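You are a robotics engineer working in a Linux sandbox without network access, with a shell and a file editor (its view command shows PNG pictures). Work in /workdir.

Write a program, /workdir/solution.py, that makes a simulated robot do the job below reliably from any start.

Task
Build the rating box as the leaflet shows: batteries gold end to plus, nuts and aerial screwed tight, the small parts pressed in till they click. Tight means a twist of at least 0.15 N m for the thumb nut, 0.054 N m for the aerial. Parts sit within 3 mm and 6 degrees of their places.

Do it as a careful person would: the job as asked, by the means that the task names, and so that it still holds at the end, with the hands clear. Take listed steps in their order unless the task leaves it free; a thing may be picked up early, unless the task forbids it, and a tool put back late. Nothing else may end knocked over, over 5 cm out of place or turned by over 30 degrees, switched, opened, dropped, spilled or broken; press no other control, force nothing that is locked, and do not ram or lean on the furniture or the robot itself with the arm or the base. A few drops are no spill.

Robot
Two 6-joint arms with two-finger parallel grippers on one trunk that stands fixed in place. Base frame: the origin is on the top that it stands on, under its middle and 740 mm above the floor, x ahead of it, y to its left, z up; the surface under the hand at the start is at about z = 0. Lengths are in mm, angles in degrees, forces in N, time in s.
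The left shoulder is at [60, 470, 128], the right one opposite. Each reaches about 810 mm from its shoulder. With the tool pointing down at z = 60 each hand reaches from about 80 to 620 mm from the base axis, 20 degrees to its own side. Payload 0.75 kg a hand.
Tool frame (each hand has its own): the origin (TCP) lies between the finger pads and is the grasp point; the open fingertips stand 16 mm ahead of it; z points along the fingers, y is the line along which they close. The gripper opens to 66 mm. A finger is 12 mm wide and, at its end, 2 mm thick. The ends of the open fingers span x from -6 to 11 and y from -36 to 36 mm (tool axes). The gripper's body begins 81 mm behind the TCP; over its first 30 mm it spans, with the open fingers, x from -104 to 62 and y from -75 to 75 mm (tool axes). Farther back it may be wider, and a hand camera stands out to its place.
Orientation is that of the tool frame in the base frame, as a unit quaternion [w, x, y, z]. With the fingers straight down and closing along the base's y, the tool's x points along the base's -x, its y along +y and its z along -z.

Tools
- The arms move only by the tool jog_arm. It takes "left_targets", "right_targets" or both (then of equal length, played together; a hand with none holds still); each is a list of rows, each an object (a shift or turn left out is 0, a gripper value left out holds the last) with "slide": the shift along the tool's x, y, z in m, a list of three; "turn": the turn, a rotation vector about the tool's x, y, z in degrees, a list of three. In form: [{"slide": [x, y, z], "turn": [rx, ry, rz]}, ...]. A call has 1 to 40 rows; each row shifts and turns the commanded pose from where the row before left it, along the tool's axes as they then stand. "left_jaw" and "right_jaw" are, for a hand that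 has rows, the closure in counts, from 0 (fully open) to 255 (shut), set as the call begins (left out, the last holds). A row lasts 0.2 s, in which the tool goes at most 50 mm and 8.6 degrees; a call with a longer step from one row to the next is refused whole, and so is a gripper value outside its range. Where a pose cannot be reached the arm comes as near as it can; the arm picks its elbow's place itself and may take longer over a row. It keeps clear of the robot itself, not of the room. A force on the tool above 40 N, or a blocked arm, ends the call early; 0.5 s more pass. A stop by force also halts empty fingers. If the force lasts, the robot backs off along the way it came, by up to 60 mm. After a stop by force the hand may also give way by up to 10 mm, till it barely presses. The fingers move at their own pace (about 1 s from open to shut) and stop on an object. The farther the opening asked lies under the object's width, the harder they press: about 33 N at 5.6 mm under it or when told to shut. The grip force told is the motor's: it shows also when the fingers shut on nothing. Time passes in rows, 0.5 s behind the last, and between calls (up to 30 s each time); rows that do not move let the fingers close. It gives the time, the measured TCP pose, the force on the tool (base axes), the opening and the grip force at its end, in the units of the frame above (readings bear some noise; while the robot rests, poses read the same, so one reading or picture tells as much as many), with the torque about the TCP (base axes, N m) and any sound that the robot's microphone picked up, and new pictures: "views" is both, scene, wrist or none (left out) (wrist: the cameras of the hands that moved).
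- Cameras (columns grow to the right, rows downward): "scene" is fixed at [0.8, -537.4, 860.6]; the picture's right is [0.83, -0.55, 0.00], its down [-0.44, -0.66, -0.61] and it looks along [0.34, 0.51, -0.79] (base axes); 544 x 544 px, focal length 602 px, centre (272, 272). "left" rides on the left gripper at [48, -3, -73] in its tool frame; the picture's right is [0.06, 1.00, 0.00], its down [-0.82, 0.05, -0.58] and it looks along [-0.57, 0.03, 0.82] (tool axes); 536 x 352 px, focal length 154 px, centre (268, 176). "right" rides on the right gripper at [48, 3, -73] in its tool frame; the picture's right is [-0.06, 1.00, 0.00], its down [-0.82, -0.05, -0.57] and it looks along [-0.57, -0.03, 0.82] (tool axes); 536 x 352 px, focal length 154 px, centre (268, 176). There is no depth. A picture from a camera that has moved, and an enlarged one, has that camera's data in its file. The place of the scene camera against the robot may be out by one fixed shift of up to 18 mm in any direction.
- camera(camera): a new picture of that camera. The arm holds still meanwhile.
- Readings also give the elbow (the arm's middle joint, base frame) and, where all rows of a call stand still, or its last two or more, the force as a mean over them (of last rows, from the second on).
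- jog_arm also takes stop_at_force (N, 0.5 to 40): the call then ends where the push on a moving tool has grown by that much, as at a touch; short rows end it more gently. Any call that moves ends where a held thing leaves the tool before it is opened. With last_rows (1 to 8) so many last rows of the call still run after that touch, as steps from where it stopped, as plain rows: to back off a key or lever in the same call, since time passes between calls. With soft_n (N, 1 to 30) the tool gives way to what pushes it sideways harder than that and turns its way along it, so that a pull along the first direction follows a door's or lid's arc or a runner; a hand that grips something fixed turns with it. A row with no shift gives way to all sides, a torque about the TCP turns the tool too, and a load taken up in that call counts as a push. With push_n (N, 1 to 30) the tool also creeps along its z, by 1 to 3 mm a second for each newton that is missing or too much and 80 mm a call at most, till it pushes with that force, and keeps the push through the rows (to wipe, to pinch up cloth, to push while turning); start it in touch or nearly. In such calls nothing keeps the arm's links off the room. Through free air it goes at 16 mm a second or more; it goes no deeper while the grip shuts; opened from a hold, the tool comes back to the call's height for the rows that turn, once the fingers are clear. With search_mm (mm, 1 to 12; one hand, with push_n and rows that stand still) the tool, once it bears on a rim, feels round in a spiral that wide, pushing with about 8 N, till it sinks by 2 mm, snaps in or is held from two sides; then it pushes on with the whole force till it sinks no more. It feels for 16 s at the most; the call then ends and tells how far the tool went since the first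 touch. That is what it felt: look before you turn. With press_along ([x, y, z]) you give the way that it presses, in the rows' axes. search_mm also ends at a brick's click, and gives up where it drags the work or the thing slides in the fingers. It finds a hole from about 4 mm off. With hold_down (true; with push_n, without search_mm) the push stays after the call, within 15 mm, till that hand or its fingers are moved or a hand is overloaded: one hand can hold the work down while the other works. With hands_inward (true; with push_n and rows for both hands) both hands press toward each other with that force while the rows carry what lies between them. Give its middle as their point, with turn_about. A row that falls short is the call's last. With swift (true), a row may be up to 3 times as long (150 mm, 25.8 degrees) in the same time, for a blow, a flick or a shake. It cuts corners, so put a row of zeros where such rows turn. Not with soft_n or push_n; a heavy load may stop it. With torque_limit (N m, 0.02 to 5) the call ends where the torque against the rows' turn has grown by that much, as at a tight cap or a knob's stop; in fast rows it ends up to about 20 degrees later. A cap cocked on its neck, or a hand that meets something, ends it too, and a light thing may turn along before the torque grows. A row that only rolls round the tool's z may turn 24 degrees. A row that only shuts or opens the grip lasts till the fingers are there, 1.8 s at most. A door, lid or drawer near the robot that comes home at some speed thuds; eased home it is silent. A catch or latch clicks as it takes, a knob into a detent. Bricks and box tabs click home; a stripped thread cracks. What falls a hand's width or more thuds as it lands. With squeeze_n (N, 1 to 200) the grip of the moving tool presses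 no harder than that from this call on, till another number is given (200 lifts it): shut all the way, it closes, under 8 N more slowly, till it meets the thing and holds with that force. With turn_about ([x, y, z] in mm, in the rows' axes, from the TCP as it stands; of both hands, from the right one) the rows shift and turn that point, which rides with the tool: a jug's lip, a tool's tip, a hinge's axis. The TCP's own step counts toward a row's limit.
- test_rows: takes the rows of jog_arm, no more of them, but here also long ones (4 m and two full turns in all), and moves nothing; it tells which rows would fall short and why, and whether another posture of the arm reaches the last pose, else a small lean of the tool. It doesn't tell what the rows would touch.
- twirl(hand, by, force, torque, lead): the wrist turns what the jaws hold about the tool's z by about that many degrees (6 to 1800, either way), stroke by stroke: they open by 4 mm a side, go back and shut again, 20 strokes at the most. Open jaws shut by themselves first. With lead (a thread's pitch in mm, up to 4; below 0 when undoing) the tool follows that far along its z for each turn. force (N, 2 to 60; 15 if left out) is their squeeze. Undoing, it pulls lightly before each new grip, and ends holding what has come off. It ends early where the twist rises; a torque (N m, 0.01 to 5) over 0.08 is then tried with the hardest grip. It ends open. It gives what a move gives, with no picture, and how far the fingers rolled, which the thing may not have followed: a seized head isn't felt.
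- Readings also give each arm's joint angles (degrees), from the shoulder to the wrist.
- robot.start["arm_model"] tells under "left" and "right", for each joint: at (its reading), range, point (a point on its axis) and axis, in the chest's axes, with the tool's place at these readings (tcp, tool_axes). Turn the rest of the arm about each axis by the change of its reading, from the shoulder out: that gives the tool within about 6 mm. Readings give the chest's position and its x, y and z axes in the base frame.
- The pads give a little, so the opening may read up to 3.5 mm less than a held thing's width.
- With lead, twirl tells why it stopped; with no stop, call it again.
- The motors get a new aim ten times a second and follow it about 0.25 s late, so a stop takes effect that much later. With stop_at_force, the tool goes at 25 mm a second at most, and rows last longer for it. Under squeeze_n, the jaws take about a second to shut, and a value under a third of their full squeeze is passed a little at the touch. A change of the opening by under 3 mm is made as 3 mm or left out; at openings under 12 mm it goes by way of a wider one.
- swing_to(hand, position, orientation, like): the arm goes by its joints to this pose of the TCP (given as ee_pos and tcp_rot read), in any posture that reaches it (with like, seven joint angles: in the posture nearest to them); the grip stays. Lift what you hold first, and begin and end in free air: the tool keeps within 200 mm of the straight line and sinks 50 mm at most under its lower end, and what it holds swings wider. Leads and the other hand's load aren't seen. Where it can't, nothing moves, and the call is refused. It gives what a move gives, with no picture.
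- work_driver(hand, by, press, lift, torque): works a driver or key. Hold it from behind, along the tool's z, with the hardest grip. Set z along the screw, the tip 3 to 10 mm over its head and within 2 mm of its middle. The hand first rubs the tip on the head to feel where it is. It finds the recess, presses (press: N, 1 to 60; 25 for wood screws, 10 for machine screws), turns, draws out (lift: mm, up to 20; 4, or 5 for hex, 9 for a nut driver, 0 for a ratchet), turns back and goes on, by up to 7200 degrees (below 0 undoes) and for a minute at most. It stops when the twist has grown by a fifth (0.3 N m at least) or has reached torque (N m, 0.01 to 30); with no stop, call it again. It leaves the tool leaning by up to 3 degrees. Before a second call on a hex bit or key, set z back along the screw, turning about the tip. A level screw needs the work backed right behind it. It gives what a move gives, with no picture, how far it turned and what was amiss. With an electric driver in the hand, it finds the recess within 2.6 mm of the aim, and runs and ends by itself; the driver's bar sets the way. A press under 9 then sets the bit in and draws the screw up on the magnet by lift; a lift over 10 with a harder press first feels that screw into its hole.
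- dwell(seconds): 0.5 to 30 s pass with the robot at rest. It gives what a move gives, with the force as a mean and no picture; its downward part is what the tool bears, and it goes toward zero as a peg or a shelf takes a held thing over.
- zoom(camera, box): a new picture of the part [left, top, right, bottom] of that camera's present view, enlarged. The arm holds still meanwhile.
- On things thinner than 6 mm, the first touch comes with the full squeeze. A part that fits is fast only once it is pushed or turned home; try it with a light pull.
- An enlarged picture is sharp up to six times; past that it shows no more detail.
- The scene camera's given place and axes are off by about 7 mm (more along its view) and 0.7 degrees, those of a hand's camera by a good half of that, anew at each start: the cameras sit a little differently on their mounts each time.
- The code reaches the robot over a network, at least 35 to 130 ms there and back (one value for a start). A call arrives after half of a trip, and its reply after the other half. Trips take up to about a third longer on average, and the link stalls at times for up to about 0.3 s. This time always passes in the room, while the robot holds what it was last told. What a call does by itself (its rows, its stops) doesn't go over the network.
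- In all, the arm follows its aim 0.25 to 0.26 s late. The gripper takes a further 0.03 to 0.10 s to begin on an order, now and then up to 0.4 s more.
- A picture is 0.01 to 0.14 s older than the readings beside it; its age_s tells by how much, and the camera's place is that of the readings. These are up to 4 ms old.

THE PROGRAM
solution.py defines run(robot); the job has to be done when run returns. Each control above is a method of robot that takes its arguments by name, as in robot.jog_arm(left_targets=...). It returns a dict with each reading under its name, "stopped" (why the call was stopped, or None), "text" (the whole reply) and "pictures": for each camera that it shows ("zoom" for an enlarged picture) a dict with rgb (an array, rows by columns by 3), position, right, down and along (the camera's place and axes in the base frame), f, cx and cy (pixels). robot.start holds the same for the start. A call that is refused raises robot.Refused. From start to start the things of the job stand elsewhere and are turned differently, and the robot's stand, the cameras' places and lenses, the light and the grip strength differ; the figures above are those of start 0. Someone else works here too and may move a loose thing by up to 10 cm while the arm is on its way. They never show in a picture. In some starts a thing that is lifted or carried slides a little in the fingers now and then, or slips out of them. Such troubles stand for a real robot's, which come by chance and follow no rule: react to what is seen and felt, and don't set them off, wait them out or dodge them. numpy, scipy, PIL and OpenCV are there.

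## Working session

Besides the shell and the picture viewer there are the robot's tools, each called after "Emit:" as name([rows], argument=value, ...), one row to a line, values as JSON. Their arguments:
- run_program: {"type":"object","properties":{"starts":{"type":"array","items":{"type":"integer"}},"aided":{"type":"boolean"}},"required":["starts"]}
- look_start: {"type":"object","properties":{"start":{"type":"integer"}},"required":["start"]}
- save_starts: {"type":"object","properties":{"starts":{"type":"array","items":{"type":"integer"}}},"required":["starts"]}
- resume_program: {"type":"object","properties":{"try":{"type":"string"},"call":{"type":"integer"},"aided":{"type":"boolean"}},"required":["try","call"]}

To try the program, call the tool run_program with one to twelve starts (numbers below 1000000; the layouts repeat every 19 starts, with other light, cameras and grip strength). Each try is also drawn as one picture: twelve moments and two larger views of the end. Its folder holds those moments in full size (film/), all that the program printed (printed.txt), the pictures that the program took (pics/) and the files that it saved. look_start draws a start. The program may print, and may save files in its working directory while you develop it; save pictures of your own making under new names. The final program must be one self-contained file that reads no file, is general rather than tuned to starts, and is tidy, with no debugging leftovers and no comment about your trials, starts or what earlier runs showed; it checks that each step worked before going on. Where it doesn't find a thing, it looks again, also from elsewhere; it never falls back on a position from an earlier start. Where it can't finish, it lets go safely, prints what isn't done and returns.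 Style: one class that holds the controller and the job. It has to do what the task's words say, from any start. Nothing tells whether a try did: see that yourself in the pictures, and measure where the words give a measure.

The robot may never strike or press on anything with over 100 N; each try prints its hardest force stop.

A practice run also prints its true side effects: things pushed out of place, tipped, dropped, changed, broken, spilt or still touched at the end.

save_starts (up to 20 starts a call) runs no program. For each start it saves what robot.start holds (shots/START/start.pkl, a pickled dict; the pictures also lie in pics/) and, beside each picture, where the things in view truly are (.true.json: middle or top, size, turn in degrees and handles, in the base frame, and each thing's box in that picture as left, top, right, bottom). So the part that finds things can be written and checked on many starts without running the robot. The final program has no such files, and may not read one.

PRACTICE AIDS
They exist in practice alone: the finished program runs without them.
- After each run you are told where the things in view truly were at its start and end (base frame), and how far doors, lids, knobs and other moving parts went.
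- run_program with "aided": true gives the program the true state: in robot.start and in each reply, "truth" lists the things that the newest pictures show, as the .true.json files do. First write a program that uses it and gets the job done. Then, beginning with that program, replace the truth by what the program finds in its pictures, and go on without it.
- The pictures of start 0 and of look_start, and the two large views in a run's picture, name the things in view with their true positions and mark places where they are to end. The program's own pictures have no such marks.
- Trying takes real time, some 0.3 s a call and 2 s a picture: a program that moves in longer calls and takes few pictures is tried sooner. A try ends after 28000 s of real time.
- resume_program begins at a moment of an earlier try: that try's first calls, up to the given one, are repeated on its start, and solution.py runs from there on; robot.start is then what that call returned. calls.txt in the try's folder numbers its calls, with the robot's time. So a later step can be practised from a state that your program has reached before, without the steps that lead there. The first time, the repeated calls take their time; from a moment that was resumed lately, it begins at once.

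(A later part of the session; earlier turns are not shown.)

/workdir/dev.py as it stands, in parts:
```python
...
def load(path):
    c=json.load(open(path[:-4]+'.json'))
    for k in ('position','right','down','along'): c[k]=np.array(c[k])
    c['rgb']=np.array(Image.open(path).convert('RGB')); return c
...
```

View /workdir/v/a.png

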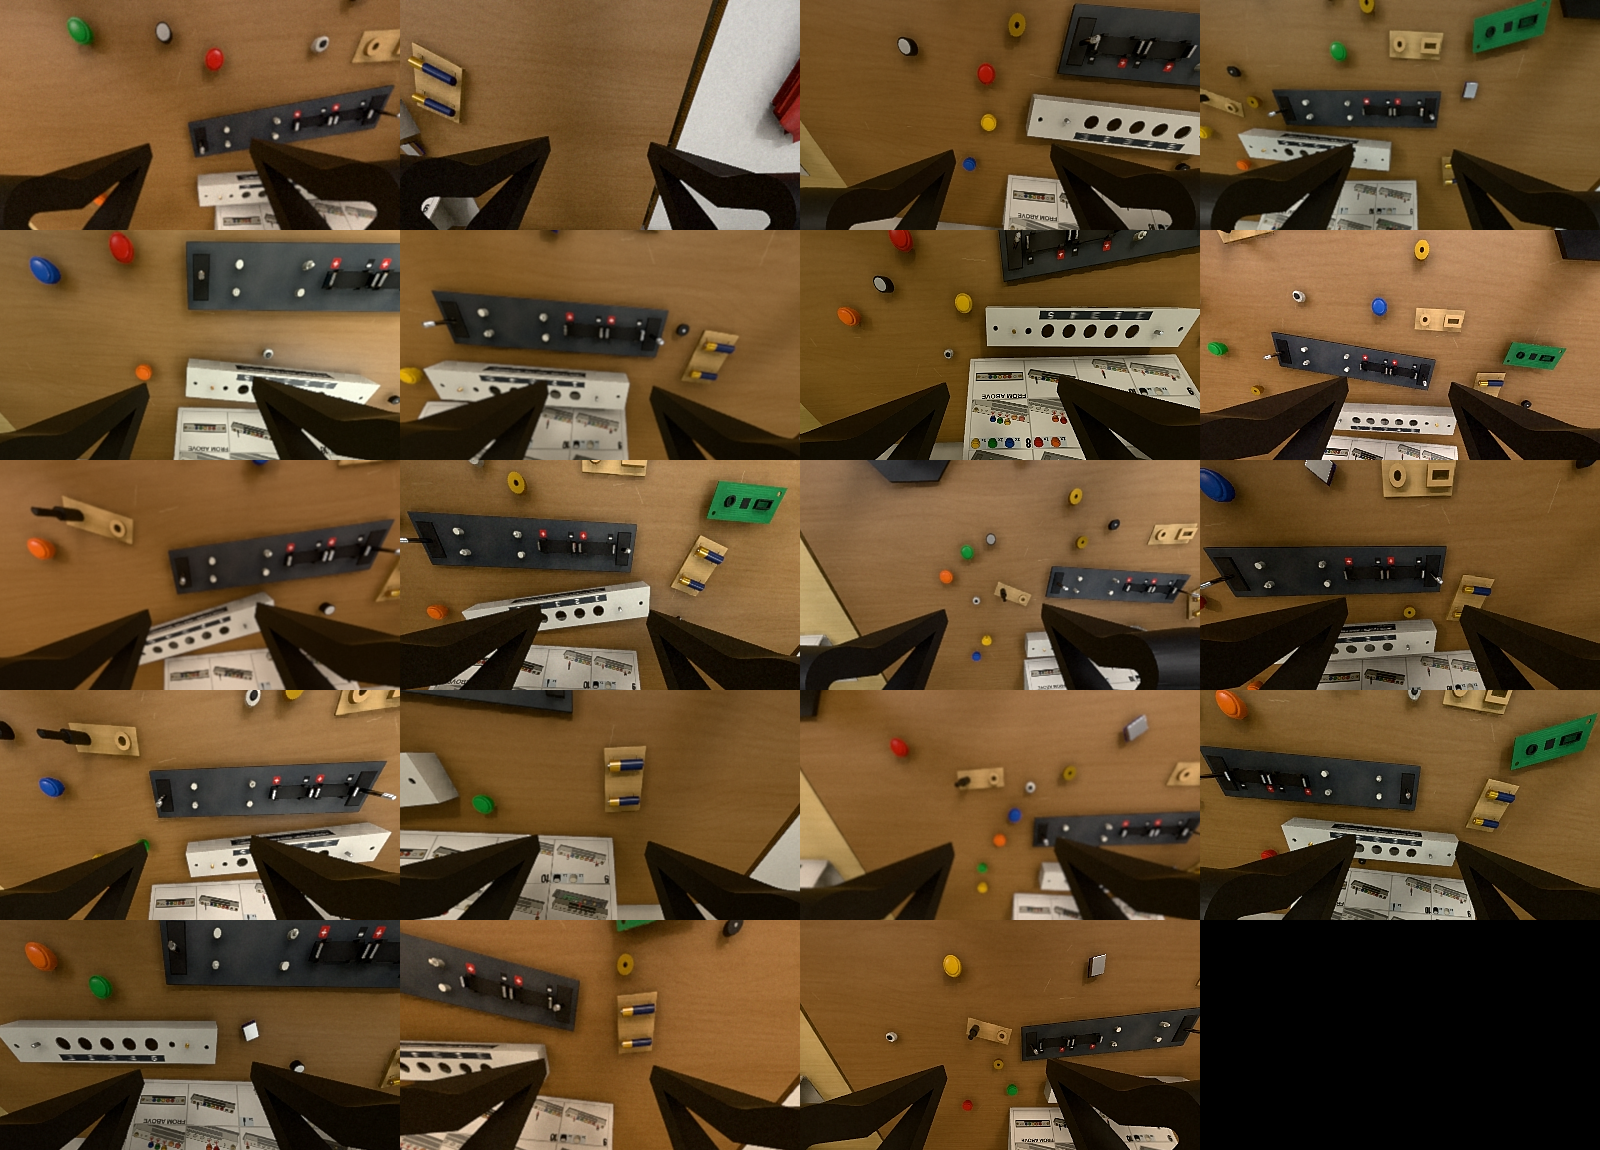

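```bash
cd /workdir; mkdir -p src; cat > src/a_head.py <<'EOF'
"""Builds the rating box with two soft arms, guided by the cameras on the hands."""
import math
import re
from types import SimpleNamespace

import cv2
import numpy as np
from scipy.spatial.transform import Rotation

# Lengths are in mm, angles in degrees, forces in N. Poses are 4 x 4 matrices.

# ---------------------------------------------------------------- poses


def rotation(vector):
    """The rotation matrix of a rotation vector."""
    return cv2.Rodrigues(np.radians(np.asarray(vector, float)))[0]


def turn_of(matrix):
    """The rotation vector of a rotation matrix or pose."""
    return Rotation.from_matrix(matrix[:3, :3]).as_rotvec(degrees=True)


def pose(x=0.0, y=0.0, z=0.0, rx=0.0, ry=0.0, rz=0.0):
    """A shift together with a rotation vector."""
    out = np.eye(4)
    out[:3, :3] = rotation((rx, ry, rz))
    out[:3, 3] = x, y, z
    return out


def twist_of(matrix):
    """The six numbers that pose() makes this pose from."""
    return np.concatenate([matrix[:3, 3], turn_of(matrix)])


def inverse(matrix):
    out = np.eye(4)
    out[:3, :3] = matrix[:3, :3].T
    out[:3, 3] = -out[:3, :3] @ matrix[:3, 3]
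    return out


def carry(matrix, points):
    return np.asarray(points, float) @ matrix[:3, :3].T + matrix[:3, 3]


def shifted(matrix, x=0.0, y=0.0, z=0.0):
    """The pose moved along the base axes."""
    return pose(x, y, z) @ matrix


def heading(matrix):
    return math.degrees(math.atan2(matrix[1, 0], matrix[0, 0]))


def wrap(angle):
    return (angle + 180.0) % 360.0 - 180.0


def norm(vector):
    return float(np.linalg.norm(vector))


def pointing_down(x, y, z, yaw=0.0, pitch=0.0):
    """A tool pose with the fingers down; pitch leans it about the closing axis."""
    return pose(x, y, z, rz=yaw) @ pose(ry=180.0 + pitch)


# ---------------------------------------------------------------- the arms

SIDE = {"left": 1.0, "right": -1.0}
OTHER = {"left": "right", "right": "left"}
SHOULDER = {"left": np.array([60.0, 470.0, 128.0]), "right": np.array([60.0, -470.0, 128.0])}
UPPER_ARM = (59.55, 300.0)
FOREARM = 300.0
WRIST_TO_TCP = 199.7
JOINT_LOW = np.array([-170.0, -100.0, 20.0, -170.0, -100.0, -168.0])
JOINT_HIGH = np.array([170.0, 67.0, 172.0, 170.0, 122.0, 168.0])
FRICTION = np.array([0.35, 0.68, 0.33, 0.12, 0.12, 0.38])  # lag of a moving joint behind its aim
SAG = np.array([0.0, 0.1, 0.1, 0.0, 0.0, 0.0])  # degrees for each N m of weight
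FULL_OPENING = 66.0
FINGERTIP = 16.0


def arm_frames(hand, q):
    """The tool's pose at these joint angles, and a point and the direction of each axis."""
    side = SIDE[hand]
    shoulder = SHOULDER[hand]
    waist = rotation((0, 0, -side * q[0]))
    elbow = shoulder + waist @ rotation((0, q[1], 0)) @ (UPPER_ARM[0], 0, UPPER_ARM[1])
    forearm = waist @ rotation((0, q[1] + q[2] - 90, 0))
    wrist = elbow + FOREARM * forearm[:, 0]
    rolled = forearm @ rotation((-side * q[3], 0, 0))
    palm = rolled @ rotation((0, q[4], 0)) @ rotation((-side * q[5], 0, 0))
    tool = np.eye(4)
    tool[:3, :3] = palm[:, ::-1] * (-1, 1, 1)
    tool[:3, 3] = wrist + WRIST_TO_TCP * palm[:, 0]
    points = np.array([shoulder, shoulder, elbow, wrist, wrist, wrist])
    axes = np.array([(0, 0, -side), waist[:, 1], waist[:, 1], -side * forearm[:, 0],
                     rolled[:, 1], -side * palm[:, 0]])
    return tool, points, axes


def tool_at(hand, q):
    return arm_frames(hand, q)[0]


def joints_at(hand, tool, near=None):
    """The elbow-up joint angles for a tool pose, or None if it is too far."""
    side = SIDE[hand]
    x, y, z = tool[:3, 3] - WRIST_TO_TCP * tool[:3, 2] - SHOULDER[hand]
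    upper = math.hypot(*UPPER_ARM)
    span = math.sqrt(x * x + y * y + z * z)
    if not 20.0 < span < upper + FOREARM:
        return None
    lift = math.atan2(z, math.hypot(x, y))
    at_shoulder = math.acos((upper ** 2 + span ** 2 - FOREARM ** 2) / (2 * upper * span))
    at_wrist = math.acos((FOREARM ** 2 + span ** 2 - upper ** 2) / (2 * FOREARM * span))
    q1 = -side * math.degrees(math.atan2(y, x))
    q2 = math.degrees(math.atan2(UPPER_ARM[1], UPPER_ARM[0]) - lift - at_shoulder)
    q3 = math.degrees(at_wrist - lift) + 90 - q2
    forearm = rotation((0, 0, -side * q1)) @ rotation((0, q2 + q3 - 90, 0))
    palm = forearm.T @ (tool[:3, 2::-1] * (1, 1, -1))
    q4 = -side * math.degrees(math.atan2(palm[1, 0], -palm[2, 0]))
    q5 = math.degrees(math.acos(np.clip(palm[0, 0], -1, 1)))
    q6 = -side * math.degrees(math.atan2(palm[0, 1], palm[0, 2]))
    q = np.array([q1, q2, q3, q4, q5, q6])
    if near is not None:
        flipped = np.array([q1, q2, q3, wrap(q4 + 180), -q5, wrap(q6 + 180)])
        q = min((q, flipped), key=lambda option: norm(wrap(option - near)))
        q = near + wrap(q - near)
    return q


def weight_torques(hand, q):
    """What the arm's own weight puts on each joint, in N m."""
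    tool, points, axes = arm_frames(hand, q)
    masses = ((0.8, 0.3 * points[1] + 0.7 * points[2], 2), (0.75, 0.45 * points[2] + 0.55 * points[3], 3),
              (0.9, carry(tool, (-15, 0, -105)), 6))
    torques = np.zeros(6)
    for mass, centre, joints in masses:
        arms = (centre - points[:joints]) / 1000
        torques[:joints] += 9.81 * mass * (arms[:, 0] * axes[:joints, 1] - arms[:, 1] * axes[:joints, 0])
    return torques
EOF
cat > harness.py <<'EOF'
"""dev only: logs every call"""
import pickle, time, numpy as np
np.set_printoptions(precision=2,suppress=True,linewidth=170)
class Log:
    def __init__(s,robot,path='calls.pkl'):
        s._r=robot; s.Refused=robot.Refused; s.start=robot.start; s.n=0; s.f=open(path,'wb'); s.t=0
        pickle.dump(('start',{},{k:v for k,v in robot.start.items() if k!='pictures'}),s.f)
    def __getattr__(s,name):
        def call(**k):
            s.n+=1; t=time.time(); r=getattr(s._r,name)(**k); s.t+=time.time()-t
            pickle.dump((name,k,{a:({c:{e:f for e,f in d.items() if e!='rgb'} for c,d in b.items()} if a=='pictures' else b) for a,b in r.items()}),s.f); s.f.flush()
            return r
        return call
def read(path):
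    out=[]
    with open(path,'rb') as f:
        while True:
            try: out.append(pickle.load(f))
            except EOFError: return out
EOF
cat > solution.py <<'EOF'
import sys; sys.path[:0]=['/workdir','/workdir/src']
from a_head import *
from harness import *
def run(robot):
    robot=Log(robot); h='left'; last=robot.start
    def meas():
        t=np.eye(4); t[:3,:3]=Rotation.from_quat(last[h+'_tcp_rot'],scalar_first=True).as_matrix(); t[:3,3]=last[h+'_ee_pos']
        return joints_at(h,t,np.delete(last[h+'_joint angles'],2))
    cmd=pointing_down(*last[h+'_ee_pos'])
    def send(qs):
        nonlocal cmd,last
        rows=[]
        for q in qs:
            t=tool_at(h,q); d=twist_of(inverse(cmd)@t); cmd=t; rows.append(dict(slide=list(d[:3]/1000),turn=list(d[3:])))
        last=robot.jog_arm(left_targets=rows)
    def far(T):
        q0=joints_at(h,cmd,meas()); q1=joints_at(h,T); n=int(np.abs(q1-q0).sum()/6)+3
        qs=[q0+(q1-q0)*(i+1)/n for i in range(n)]
        for i in range(0,n,40): send(qs[i:i+40])
    robot.jog_arm(right_targets=[{'slide':[0.01,-0.04,-0.01]}]*5)
    rng=np.random.default_rng(1); D=[]
    for T in (pointing_down(300,60,110,-90),pointing_down(330,-10,110,90),pointing_down(200,150,80,0),pointing_down(400,400,80,-40),pointing_down(150,250,200,60),pointing_down(300,200,100,0,-25),pointing_down(300,100,250,-90,20)):
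        far(T); q0=joints_at(h,T)
        for sg in (1,-1):
            send([q0-sg*a for a in (2,2,1.5,1,.5,0,0,0)]); D.append(('sag',sg,cmd,meas()))
    far(pointing_down(300,60,110,-90)); q0=joints_at(h,cmd)
    for i in range(30):
        q0=q0+0.1*np.array([1,1,-1,1,1,1])*(1 if i<20 else -2.5); send([q0]); D.append(('fine',0,cmd,meas()))
    pickle.dump(D,open('D.pkl','wb'))
EOF
```

```text
(no output)
```

Emit:
run_program(starts=[3])

```text
start 3: the program ran to its end; ended at 120 s after 56 calls; force stops 0; side effects: none; picture: runs/010_start3/film.png
truly, at the start (base frame, mm): rating box chassis middle [315.0, 88.0, 33.0], turned -88.0 degrees; circuit board middle [178.0, 341.0, 22.0], turned -75.0 degrees; rating box hood middle [408.0, -7.0, 28.0], turned -92.0 degrees; battery middle [430.0, 322.0, 15.0], turned -77.0 degrees; battery middle [479.0, 334.0, 15.0], turned -77.0 degrees; radio module middle [266.0, 311.0, 8.0], turned 0.0 degrees; buzzer middle [258.0, -146.0, 8.0], turned -137.0 degrees; thumb nut middle [310.0, -130.0, 9.0], turned 48.0 degrees; thumb nut middle [160.0, 122.0, 9.0], turned 67.0 degrees; red push button middle [140.0, -239.0, 12.0], turned -126.0 degrees; orange push button middle [473.0, -240.0, 12.0], turned 63.0 degrees; yellow push button middle [385.0, -293.0, 12.0], turned 105.0 degrees; green push button middle [220.0, 68.0, 12.0], turned -22.0 degrees; blue push button middle [135.0, -46.0, 12.0], turned 28.0 degrees; volume knob middle [133.0, -169.0, 9.0], turned -47.0 degrees; lamp lens middle [149.0, 61.0, 10.0], turned 150.0 degrees
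truly, at the end (base frame, mm): rating box chassis middle [315.0, 88.0, 33.0], turned -88.0 degrees; circuit board middle [178.0, 341.0, 22.0], turned -75.0 degrees; rating box hood middle [408.0, -7.0, 28.0], turned -92.0 degrees; battery middle [430.0, 322.0, 15.0], turned -77.0 degrees; battery middle [479.0, 334.0, 15.0], turned -77.0 degrees; radio module middle [266.0, 311.0, 8.0], turned 0.0 degrees; buzzer middle [258.0, -146.0, 8.0], turned -137.0 degrees; thumb nut middle [310.0, -130.0, 9.0], turned 48.0 degrees; thumb nut middle [160.0, 122.0, 9.0], turned 67.0 degrees; red push button middle [140.0, -239.0, 12.0], turned -126.0 degrees; orange push button middle [473.0, -240.0, 12.0], turned 63.0 degrees; yellow push button middle [385.0, -293.0, 12.0], turned 105.0 degrees; green push button middle [220.0, 68.0, 12.0], turned -22.0 degrees; blue push button middle [135.0, -46.0, 12.0], turned 28.0 degrees; volume knob middle [133.0, -169.0, 9.0], turned -47.0 degrees; lamp lens middle [149.0, 61.0, 10.0], turned 150.0 degrees
```

```bash
cd /workdir; d=$(ls -d runs/* | tail -1); cat > t4.py <<EOF
import sys; sys.path[:0]=['/workdir/src']
from a_head import *
from harness import *
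from scipy.optimize import least_squares
D=pickle.load(open('$d/D.pkl','rb'))
S=[d for d in D if d[0]=='sag']
def res(x):
    o=[]
    for a,b in zip(S[::2],S[1::2]):
        qc=joints_at('left',shifted(a[2],*x[:3]),a[3]); o.append((a[3]+b[3])/2-qc-np.r_[0,x[3:7],0]*weight_torques('left',qc))
    return np.array(o)
s=least_squares(lambda x:res(x).ravel(),np.zeros(7));print(s.x.round(3));print(res(s.x))
for a,b in zip(S[::2],S[1::2]): print((b[3]-a[3])/2,weight_torques('left',a[3]))
F=np.array([d[3] for d in D if d[0]=='fine']);print(np.diff(F,axis=0).T.round(2).tolist())
EOF
python3 t4.py
```

```text
[-0.04  1.78  4.76  0.13  0.08  1.03  1.67]
[[ 0.26  0.21 -0.18 -0.17  0.22  0.31]
 [ 0.14  0.48 -0.8  -0.12  0.92 -0.02]
 [-0.01  0.09  0.03  0.06  0.32 -0.38]
 [ 0.18  0.03 -0.2  -0.09  0.3   0.07]
 [-0.01  0.03  0.05 -0.1   0.35 -0.22]
 [ 0.1   0.01  0.04 -0.04  0.34 -0.03]
 [ 0.17 -0.84  1.13  0.12 -0.13  0.11]]
[0.27 0.8  0.22 0.1  0.2  0.25] [ 0.    7.82  3.88 -0.06  0.11 -0.  ]
[ 0.37  0.94 -0.03  0.02  0.39  0.37] [ 0.    9.19  3.74  0.07 -0.12 -0.  ]
[ 0.3   0.45  0.47  0.08 -0.08  0.2 ] [ 0.    5.27  3.47  0.11  0.04 -0.  ]
[0.42 0.46 0.37 0.04 0.15 0.35] [ 0.    5.32  3.54 -0.05  0.11  0.  ]
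[0.38 0.37 0.4  0.24 0.12 0.41] [ 0.    2.4   3.77  0.11 -0.08  0.  ]
[ 0.34  0.55  0.2  -0.06  0.11  0.26] [ 0.    4.64  3.61  0.36  0.11 -0.  ]
[0.46 0.05 0.84 0.28 0.05 0.32] [ 0.    8.18  3.53  0.08 -0.14  0.  ]
[[-0.03, 0.01, -0.01, 0.05, 0.03, 0.02, 0.19, 0.02, 0.0, 0.17, 0.12, 0.05, 0.04, 0.16, 0.1, 0.03, 0.15, 0.09, 0.21, -0.02, -0.01, -0.16, -0.25, -0.21, -0.27, -0.3, -0.21, -0.28, -0.2], [-0.02, -0.06, 0.07, 0.01, -0.09, 0.04, -0.11, 0.06, 0.01, -0.02, 0.06, -0.07, 0.01, 0.05, 0.05, 0.29, 0.1, 0.04, 0.05, -0.07, 0.01, 0.03, 0.03, -0.07, -0.0, -0.18, -0.45, 0.03, -0.51], [0.07, 0.08, -0.14, -0.02, 0.14, -0.12, 0.16, -0.25, -0.04, 0.02, -0.04, 0.03, -0.12, -0.14, -0.08, -0.32, -0.08, -0.14, -0.03, 0.1, -0.02, -0.08, 0.07, 0.33, 0.08, 0.35, 0.47, -0.05, 0.55], [0.22, 0.01, 0.3, -0.1, 0.09, 0.11, -0.13, 0.67, 0.01, 0.01, 0.01, 0.41, -0.03, 0.01, 0.01, 0.29, 0.01, 0.01, 0.02, 0.08, -0.0, -0.34, -0.19, -0.27, -0.29, -0.05, -0.4, -0.13, -0.39], [-0.11, -0.02, 0.24, 0.04, 0.27, 0.05, -0.13, 0.37, 0.03, 0.0, -0.02, 0.16, 0.0, 0.09, 0.03, 0.55, -0.02, 0.1, -0.03, -0.18, 0.01, -0.2, -0.29, -0.3, -0.11, -0.28, -0.51, 0.05, -0.53], [-0.08, 0.25, 0.17, 0.24, -0.07, -0.0, 0.22, 0.12, 0.16, 0.17, 0.12, 0.12, 0.05, -0.0, 0.1, 0.13, -0.02, 0.09, 0.21, -0.04, -0.01, -0.09, -0.05, -0.24, -0.69, -0.29, -0.13, -0.17, -0.11]]
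```

```bash
cd /workdir; ls -la; cat src/a_head.py
```

```text
total 24920
drwxr-xr-x  9 agent agent     4096 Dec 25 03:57 .
drwxr-xr-x 22 root  root      4096 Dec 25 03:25 ..
drwxr-xr-x  2 agent agent     4096 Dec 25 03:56 __pycache__
-rw-r--r--  1 agent agent     7738 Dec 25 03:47 ba.pkl
-rw-r--r--  1 agent agent     3162 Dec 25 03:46 ba.py
-rw-r--r--  1 agent agent   382575 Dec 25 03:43 c1.pkl
-rw-r--r--  1 agent agent     5144 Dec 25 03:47 c2.pkl
-rw-r--r--  1 agent agent      548 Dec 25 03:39 dev.py
-rw-r--r--  1 agent agent     6106 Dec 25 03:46 fit0.py
-rw-r--r--  1 agent agent     4783 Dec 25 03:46 geo0.py
-rw-r--r--  1 agent agent      875 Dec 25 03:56 harness.py
-rw-r--r--  1 agent agent 25012524 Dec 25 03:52 kd.pkl
-rw-r--r--  1 agent agent     1650 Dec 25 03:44 kin.py
-rw-r--r--  1 agent agent     1896 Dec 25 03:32 lib0.py
-rw-r--r--  1 agent agent      523 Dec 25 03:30 mont.py
drwxr-xr-x  2 agent agent     4096 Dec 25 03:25 pics
drwxr-xr-x 11 agent agent     4096 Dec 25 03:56 runs
drwxr-xr-x 21 agent agent     4096 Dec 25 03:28 shots
-rw-r--r--  1 agent agent     1581 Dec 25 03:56 solution.py
drwxr-xr-x  3 agent agent     4096 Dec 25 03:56 src
drwxr-xr-x  3 agent agent     4096 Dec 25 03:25 start0
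-rw-r--r--  1 agent agent     1022 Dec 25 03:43 t1.py
-rw-r--r--  1 agent agent     1152 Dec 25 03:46 t2.py
-rw-r--r--  1 agent agent     1508 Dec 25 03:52 t3.py
-rw-r--r--  1 agent agent      676 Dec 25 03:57 t4.py
drwxr-xr-x  2 agent agent     4096 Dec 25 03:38 v
"""Builds the rating box with two soft arms, guided by the cameras on the hands."""
import math
import re
from types import SimpleNamespace

import cv2
import numpy as np
from scipy.spatial.transform import Rotation

# Lengths are in mm, angles in degrees, forces in N. Poses are 4 x 4 matrices.

# ---------------------------------------------------------------- poses


def rotation(vector):
    """The rotation matrix of a rotation vector."""
    return cv2.Rodrigues(np.radians(np.asarray(vector, float)))[0]


def turn_of(matrix):
    """The rotation vector of a rotation matrix or pose."""
    return Rotation.from_matrix(matrix[:3, :3]).as_rotvec(degrees=True)


def pose(x=0.0, y=0.0, z=0.0, rx=0.0, ry=0.0, rz=0.0):
    """A shift together with a rotation vector."""
    out = np.eye(4)
    out[:3, :3] = rotation((rx, ry, rz))
    out[:3, 3] = x, y, z
    return out


def twist_of(matrix):
    """The six numbers that pose() makes this pose from."""
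    return np.concatenate([matrix[:3, 3], turn_of(matrix)])


def inverse(matrix):
    out = np.eye(4)
    out[:3, :3] = matrix[:3, :3].T
    out[:3, 3] = -out[:3, :3] @ matrix[:3, 3]
    return out


def carry(matrix, points):
    return np.asarray(points, float) @ matrix[:3, :3].T + matrix[:3, 3]


def shifted(matrix, x=0.0, y=0.0, z=0.0):
    """The pose moved along the base axes."""
    return pose(x, y, z) @ matrix


def heading(matrix):
    return math.degrees(math.atan2(matrix[1, 0], matrix[0, 0]))


def wrap(angle):
    return (angle + 180.0) % 360.0 - 180.0


def norm(vector):
    return float(np.linalg.norm(vector))


def pointing_down(x, y, z, yaw=0.0, pitch=0.0):
    """A tool pose with the fingers down; pitch leans it about the closing axis."""
    return pose(x, y, z, rz=yaw) @ pose(ry=180.0 + pitch)


# ---------------------------------------------------------------- the arms

SIDE = {"left": 1.0, "right": -1.0}
OTHER = {"left": "right", "right": "left"}
SHOULDER = {"left": np.array([60.0, 470.0, 128.0]), "right": np.array([60.0, -470.0, 128.0])}
UPPER_ARM = (59.55, 300.0)
FOREARM = 300.0
WRIST_TO_TCP = 199.7
JOINT_LOW = np.array([-170.0, -100.0, 20.0, -170.0, -100.0, -168.0])
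JOINT_HIGH = np.array([170.0, 67.0, 172.0, 170.0, 122.0, 168.0])
FRICTION = np.array([0.35, 0.68, 0.33, 0.12, 0.12, 0.38])  # lag of a moving joint behind its aim
SAG = np.array([0.0, 0.1, 0.1, 0.0, 0.0, 0.0])  # degrees for each N m of weight
FULL_OPENING = 66.0
FINGERTIP = 16.0


def arm_frames(hand, q):
    """The tool's pose at these joint angles, and a point and the direction of each axis."""
    side = SIDE[hand]
    shoulder = SHOULDER[hand]
    waist = rotation((0, 0, -side * q[0]))
    elbow = shoulder + waist @ rotation((0, q[1], 0)) @ (UPPER_ARM[0], 0, UPPER_ARM[1])
    forearm = waist @ rotation((0, q[1] + q[2] - 90, 0))
    wrist = elbow + FOREARM * forearm[:, 0]
    rolled = forearm @ rotation((-side * q[3], 0, 0))
    palm = rolled @ rotation((0, q[4], 0)) @ rotation((-side * q[5], 0, 0))
    tool = np.eye(4)
    tool[:3, :3] = palm[:, ::-1] * (-1, 1, 1)
    tool[:3, 3] = wrist + WRIST_TO_TCP * palm[:, 0]
    points = np.array([shoulder, shoulder, elbow, wrist, wrist, wrist])
    axes = np.array([(0, 0, -side), waist[:, 1], waist[:, 1], -side * forearm[:, 0],
                     rolled[:, 1], -side * palm[:, 0]])
    return tool, points, axes


def tool_at(hand, q):
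    return arm_frames(hand, q)[0]


def joints_at(hand, tool, near=None):
    """The elbow-up joint angles for a tool pose, or None if it is too far."""
    side = SIDE[hand]
    x, y, z = tool[:3, 3] - WRIST_TO_TCP * tool[:3, 2] - SHOULDER[hand]
    upper = math.hypot(*UPPER_ARM)
    span = math.sqrt(x * x + y * y + z * z)
    if not 20.0 < span < upper + FOREARM:
        return None
    lift = math.atan2(z, math.hypot(x, y))
    at_shoulder = math.acos((upper ** 2 + span ** 2 - FOREARM ** 2) / (2 * upper * span))
    at_wrist = math.acos((FOREARM ** 2 + span ** 2 - upper ** 2) / (2 * FOREARM * span))
    q1 = -side * math.degrees(math.atan2(y, x))
    q2 = math.degrees(math.atan2(UPPER_ARM[1], UPPER_ARM[0]) - lift - at_shoulder)
    q3 = math.degrees(at_wrist - lift) + 90 - q2
    forearm = rotation((0, 0, -side * q1)) @ rotation((0, q2 + q3 - 90, 0))
    palm = forearm.T @ (tool[:3, 2::-1] * (1, 1, -1))
    q4 = -side * math.degrees(math.atan2(palm[1, 0], -palm[2, 0]))
    q5 = math.degrees(math.acos(np.clip(palm[0, 0], -1, 1)))
    q6 = -side * math.degrees(math.atan2(palm[0, 1], palm[0, 2]))
    q = np.array([q1, q2, q3, q4, q5, q6])
    if near is not None:
        flipped = np.array([q1, q2, q3, wrap(q4 + 180), -q5, wrap(q6 + 180)])
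        q = min((q, flipped), key=lambda option: norm(wrap(option - near)))
        q = near + wrap(q - near)
    return q


def weight_torques(hand, q):
    """What the arm's own weight puts on each joint, in N m."""
    tool, points, axes = arm_frames(hand, q)
    masses = ((0.8, 0.3 * points[1] + 0.7 * points[2], 2), (0.75, 0.45 * points[2] + 0.55 * points[3], 3),
              (0.9, carry(tool, (-15, 0, -105)), 6))
    torques = np.zeros(6)
    for mass, centre, joints in masses:
        arms = (centre - points[:joints]) / 1000
        torques[:joints] += 9.81 * mass * (arms[:, 0] * axes[:joints, 1] - arms[:, 1] * axes[:joints, 0])
    return torques
```

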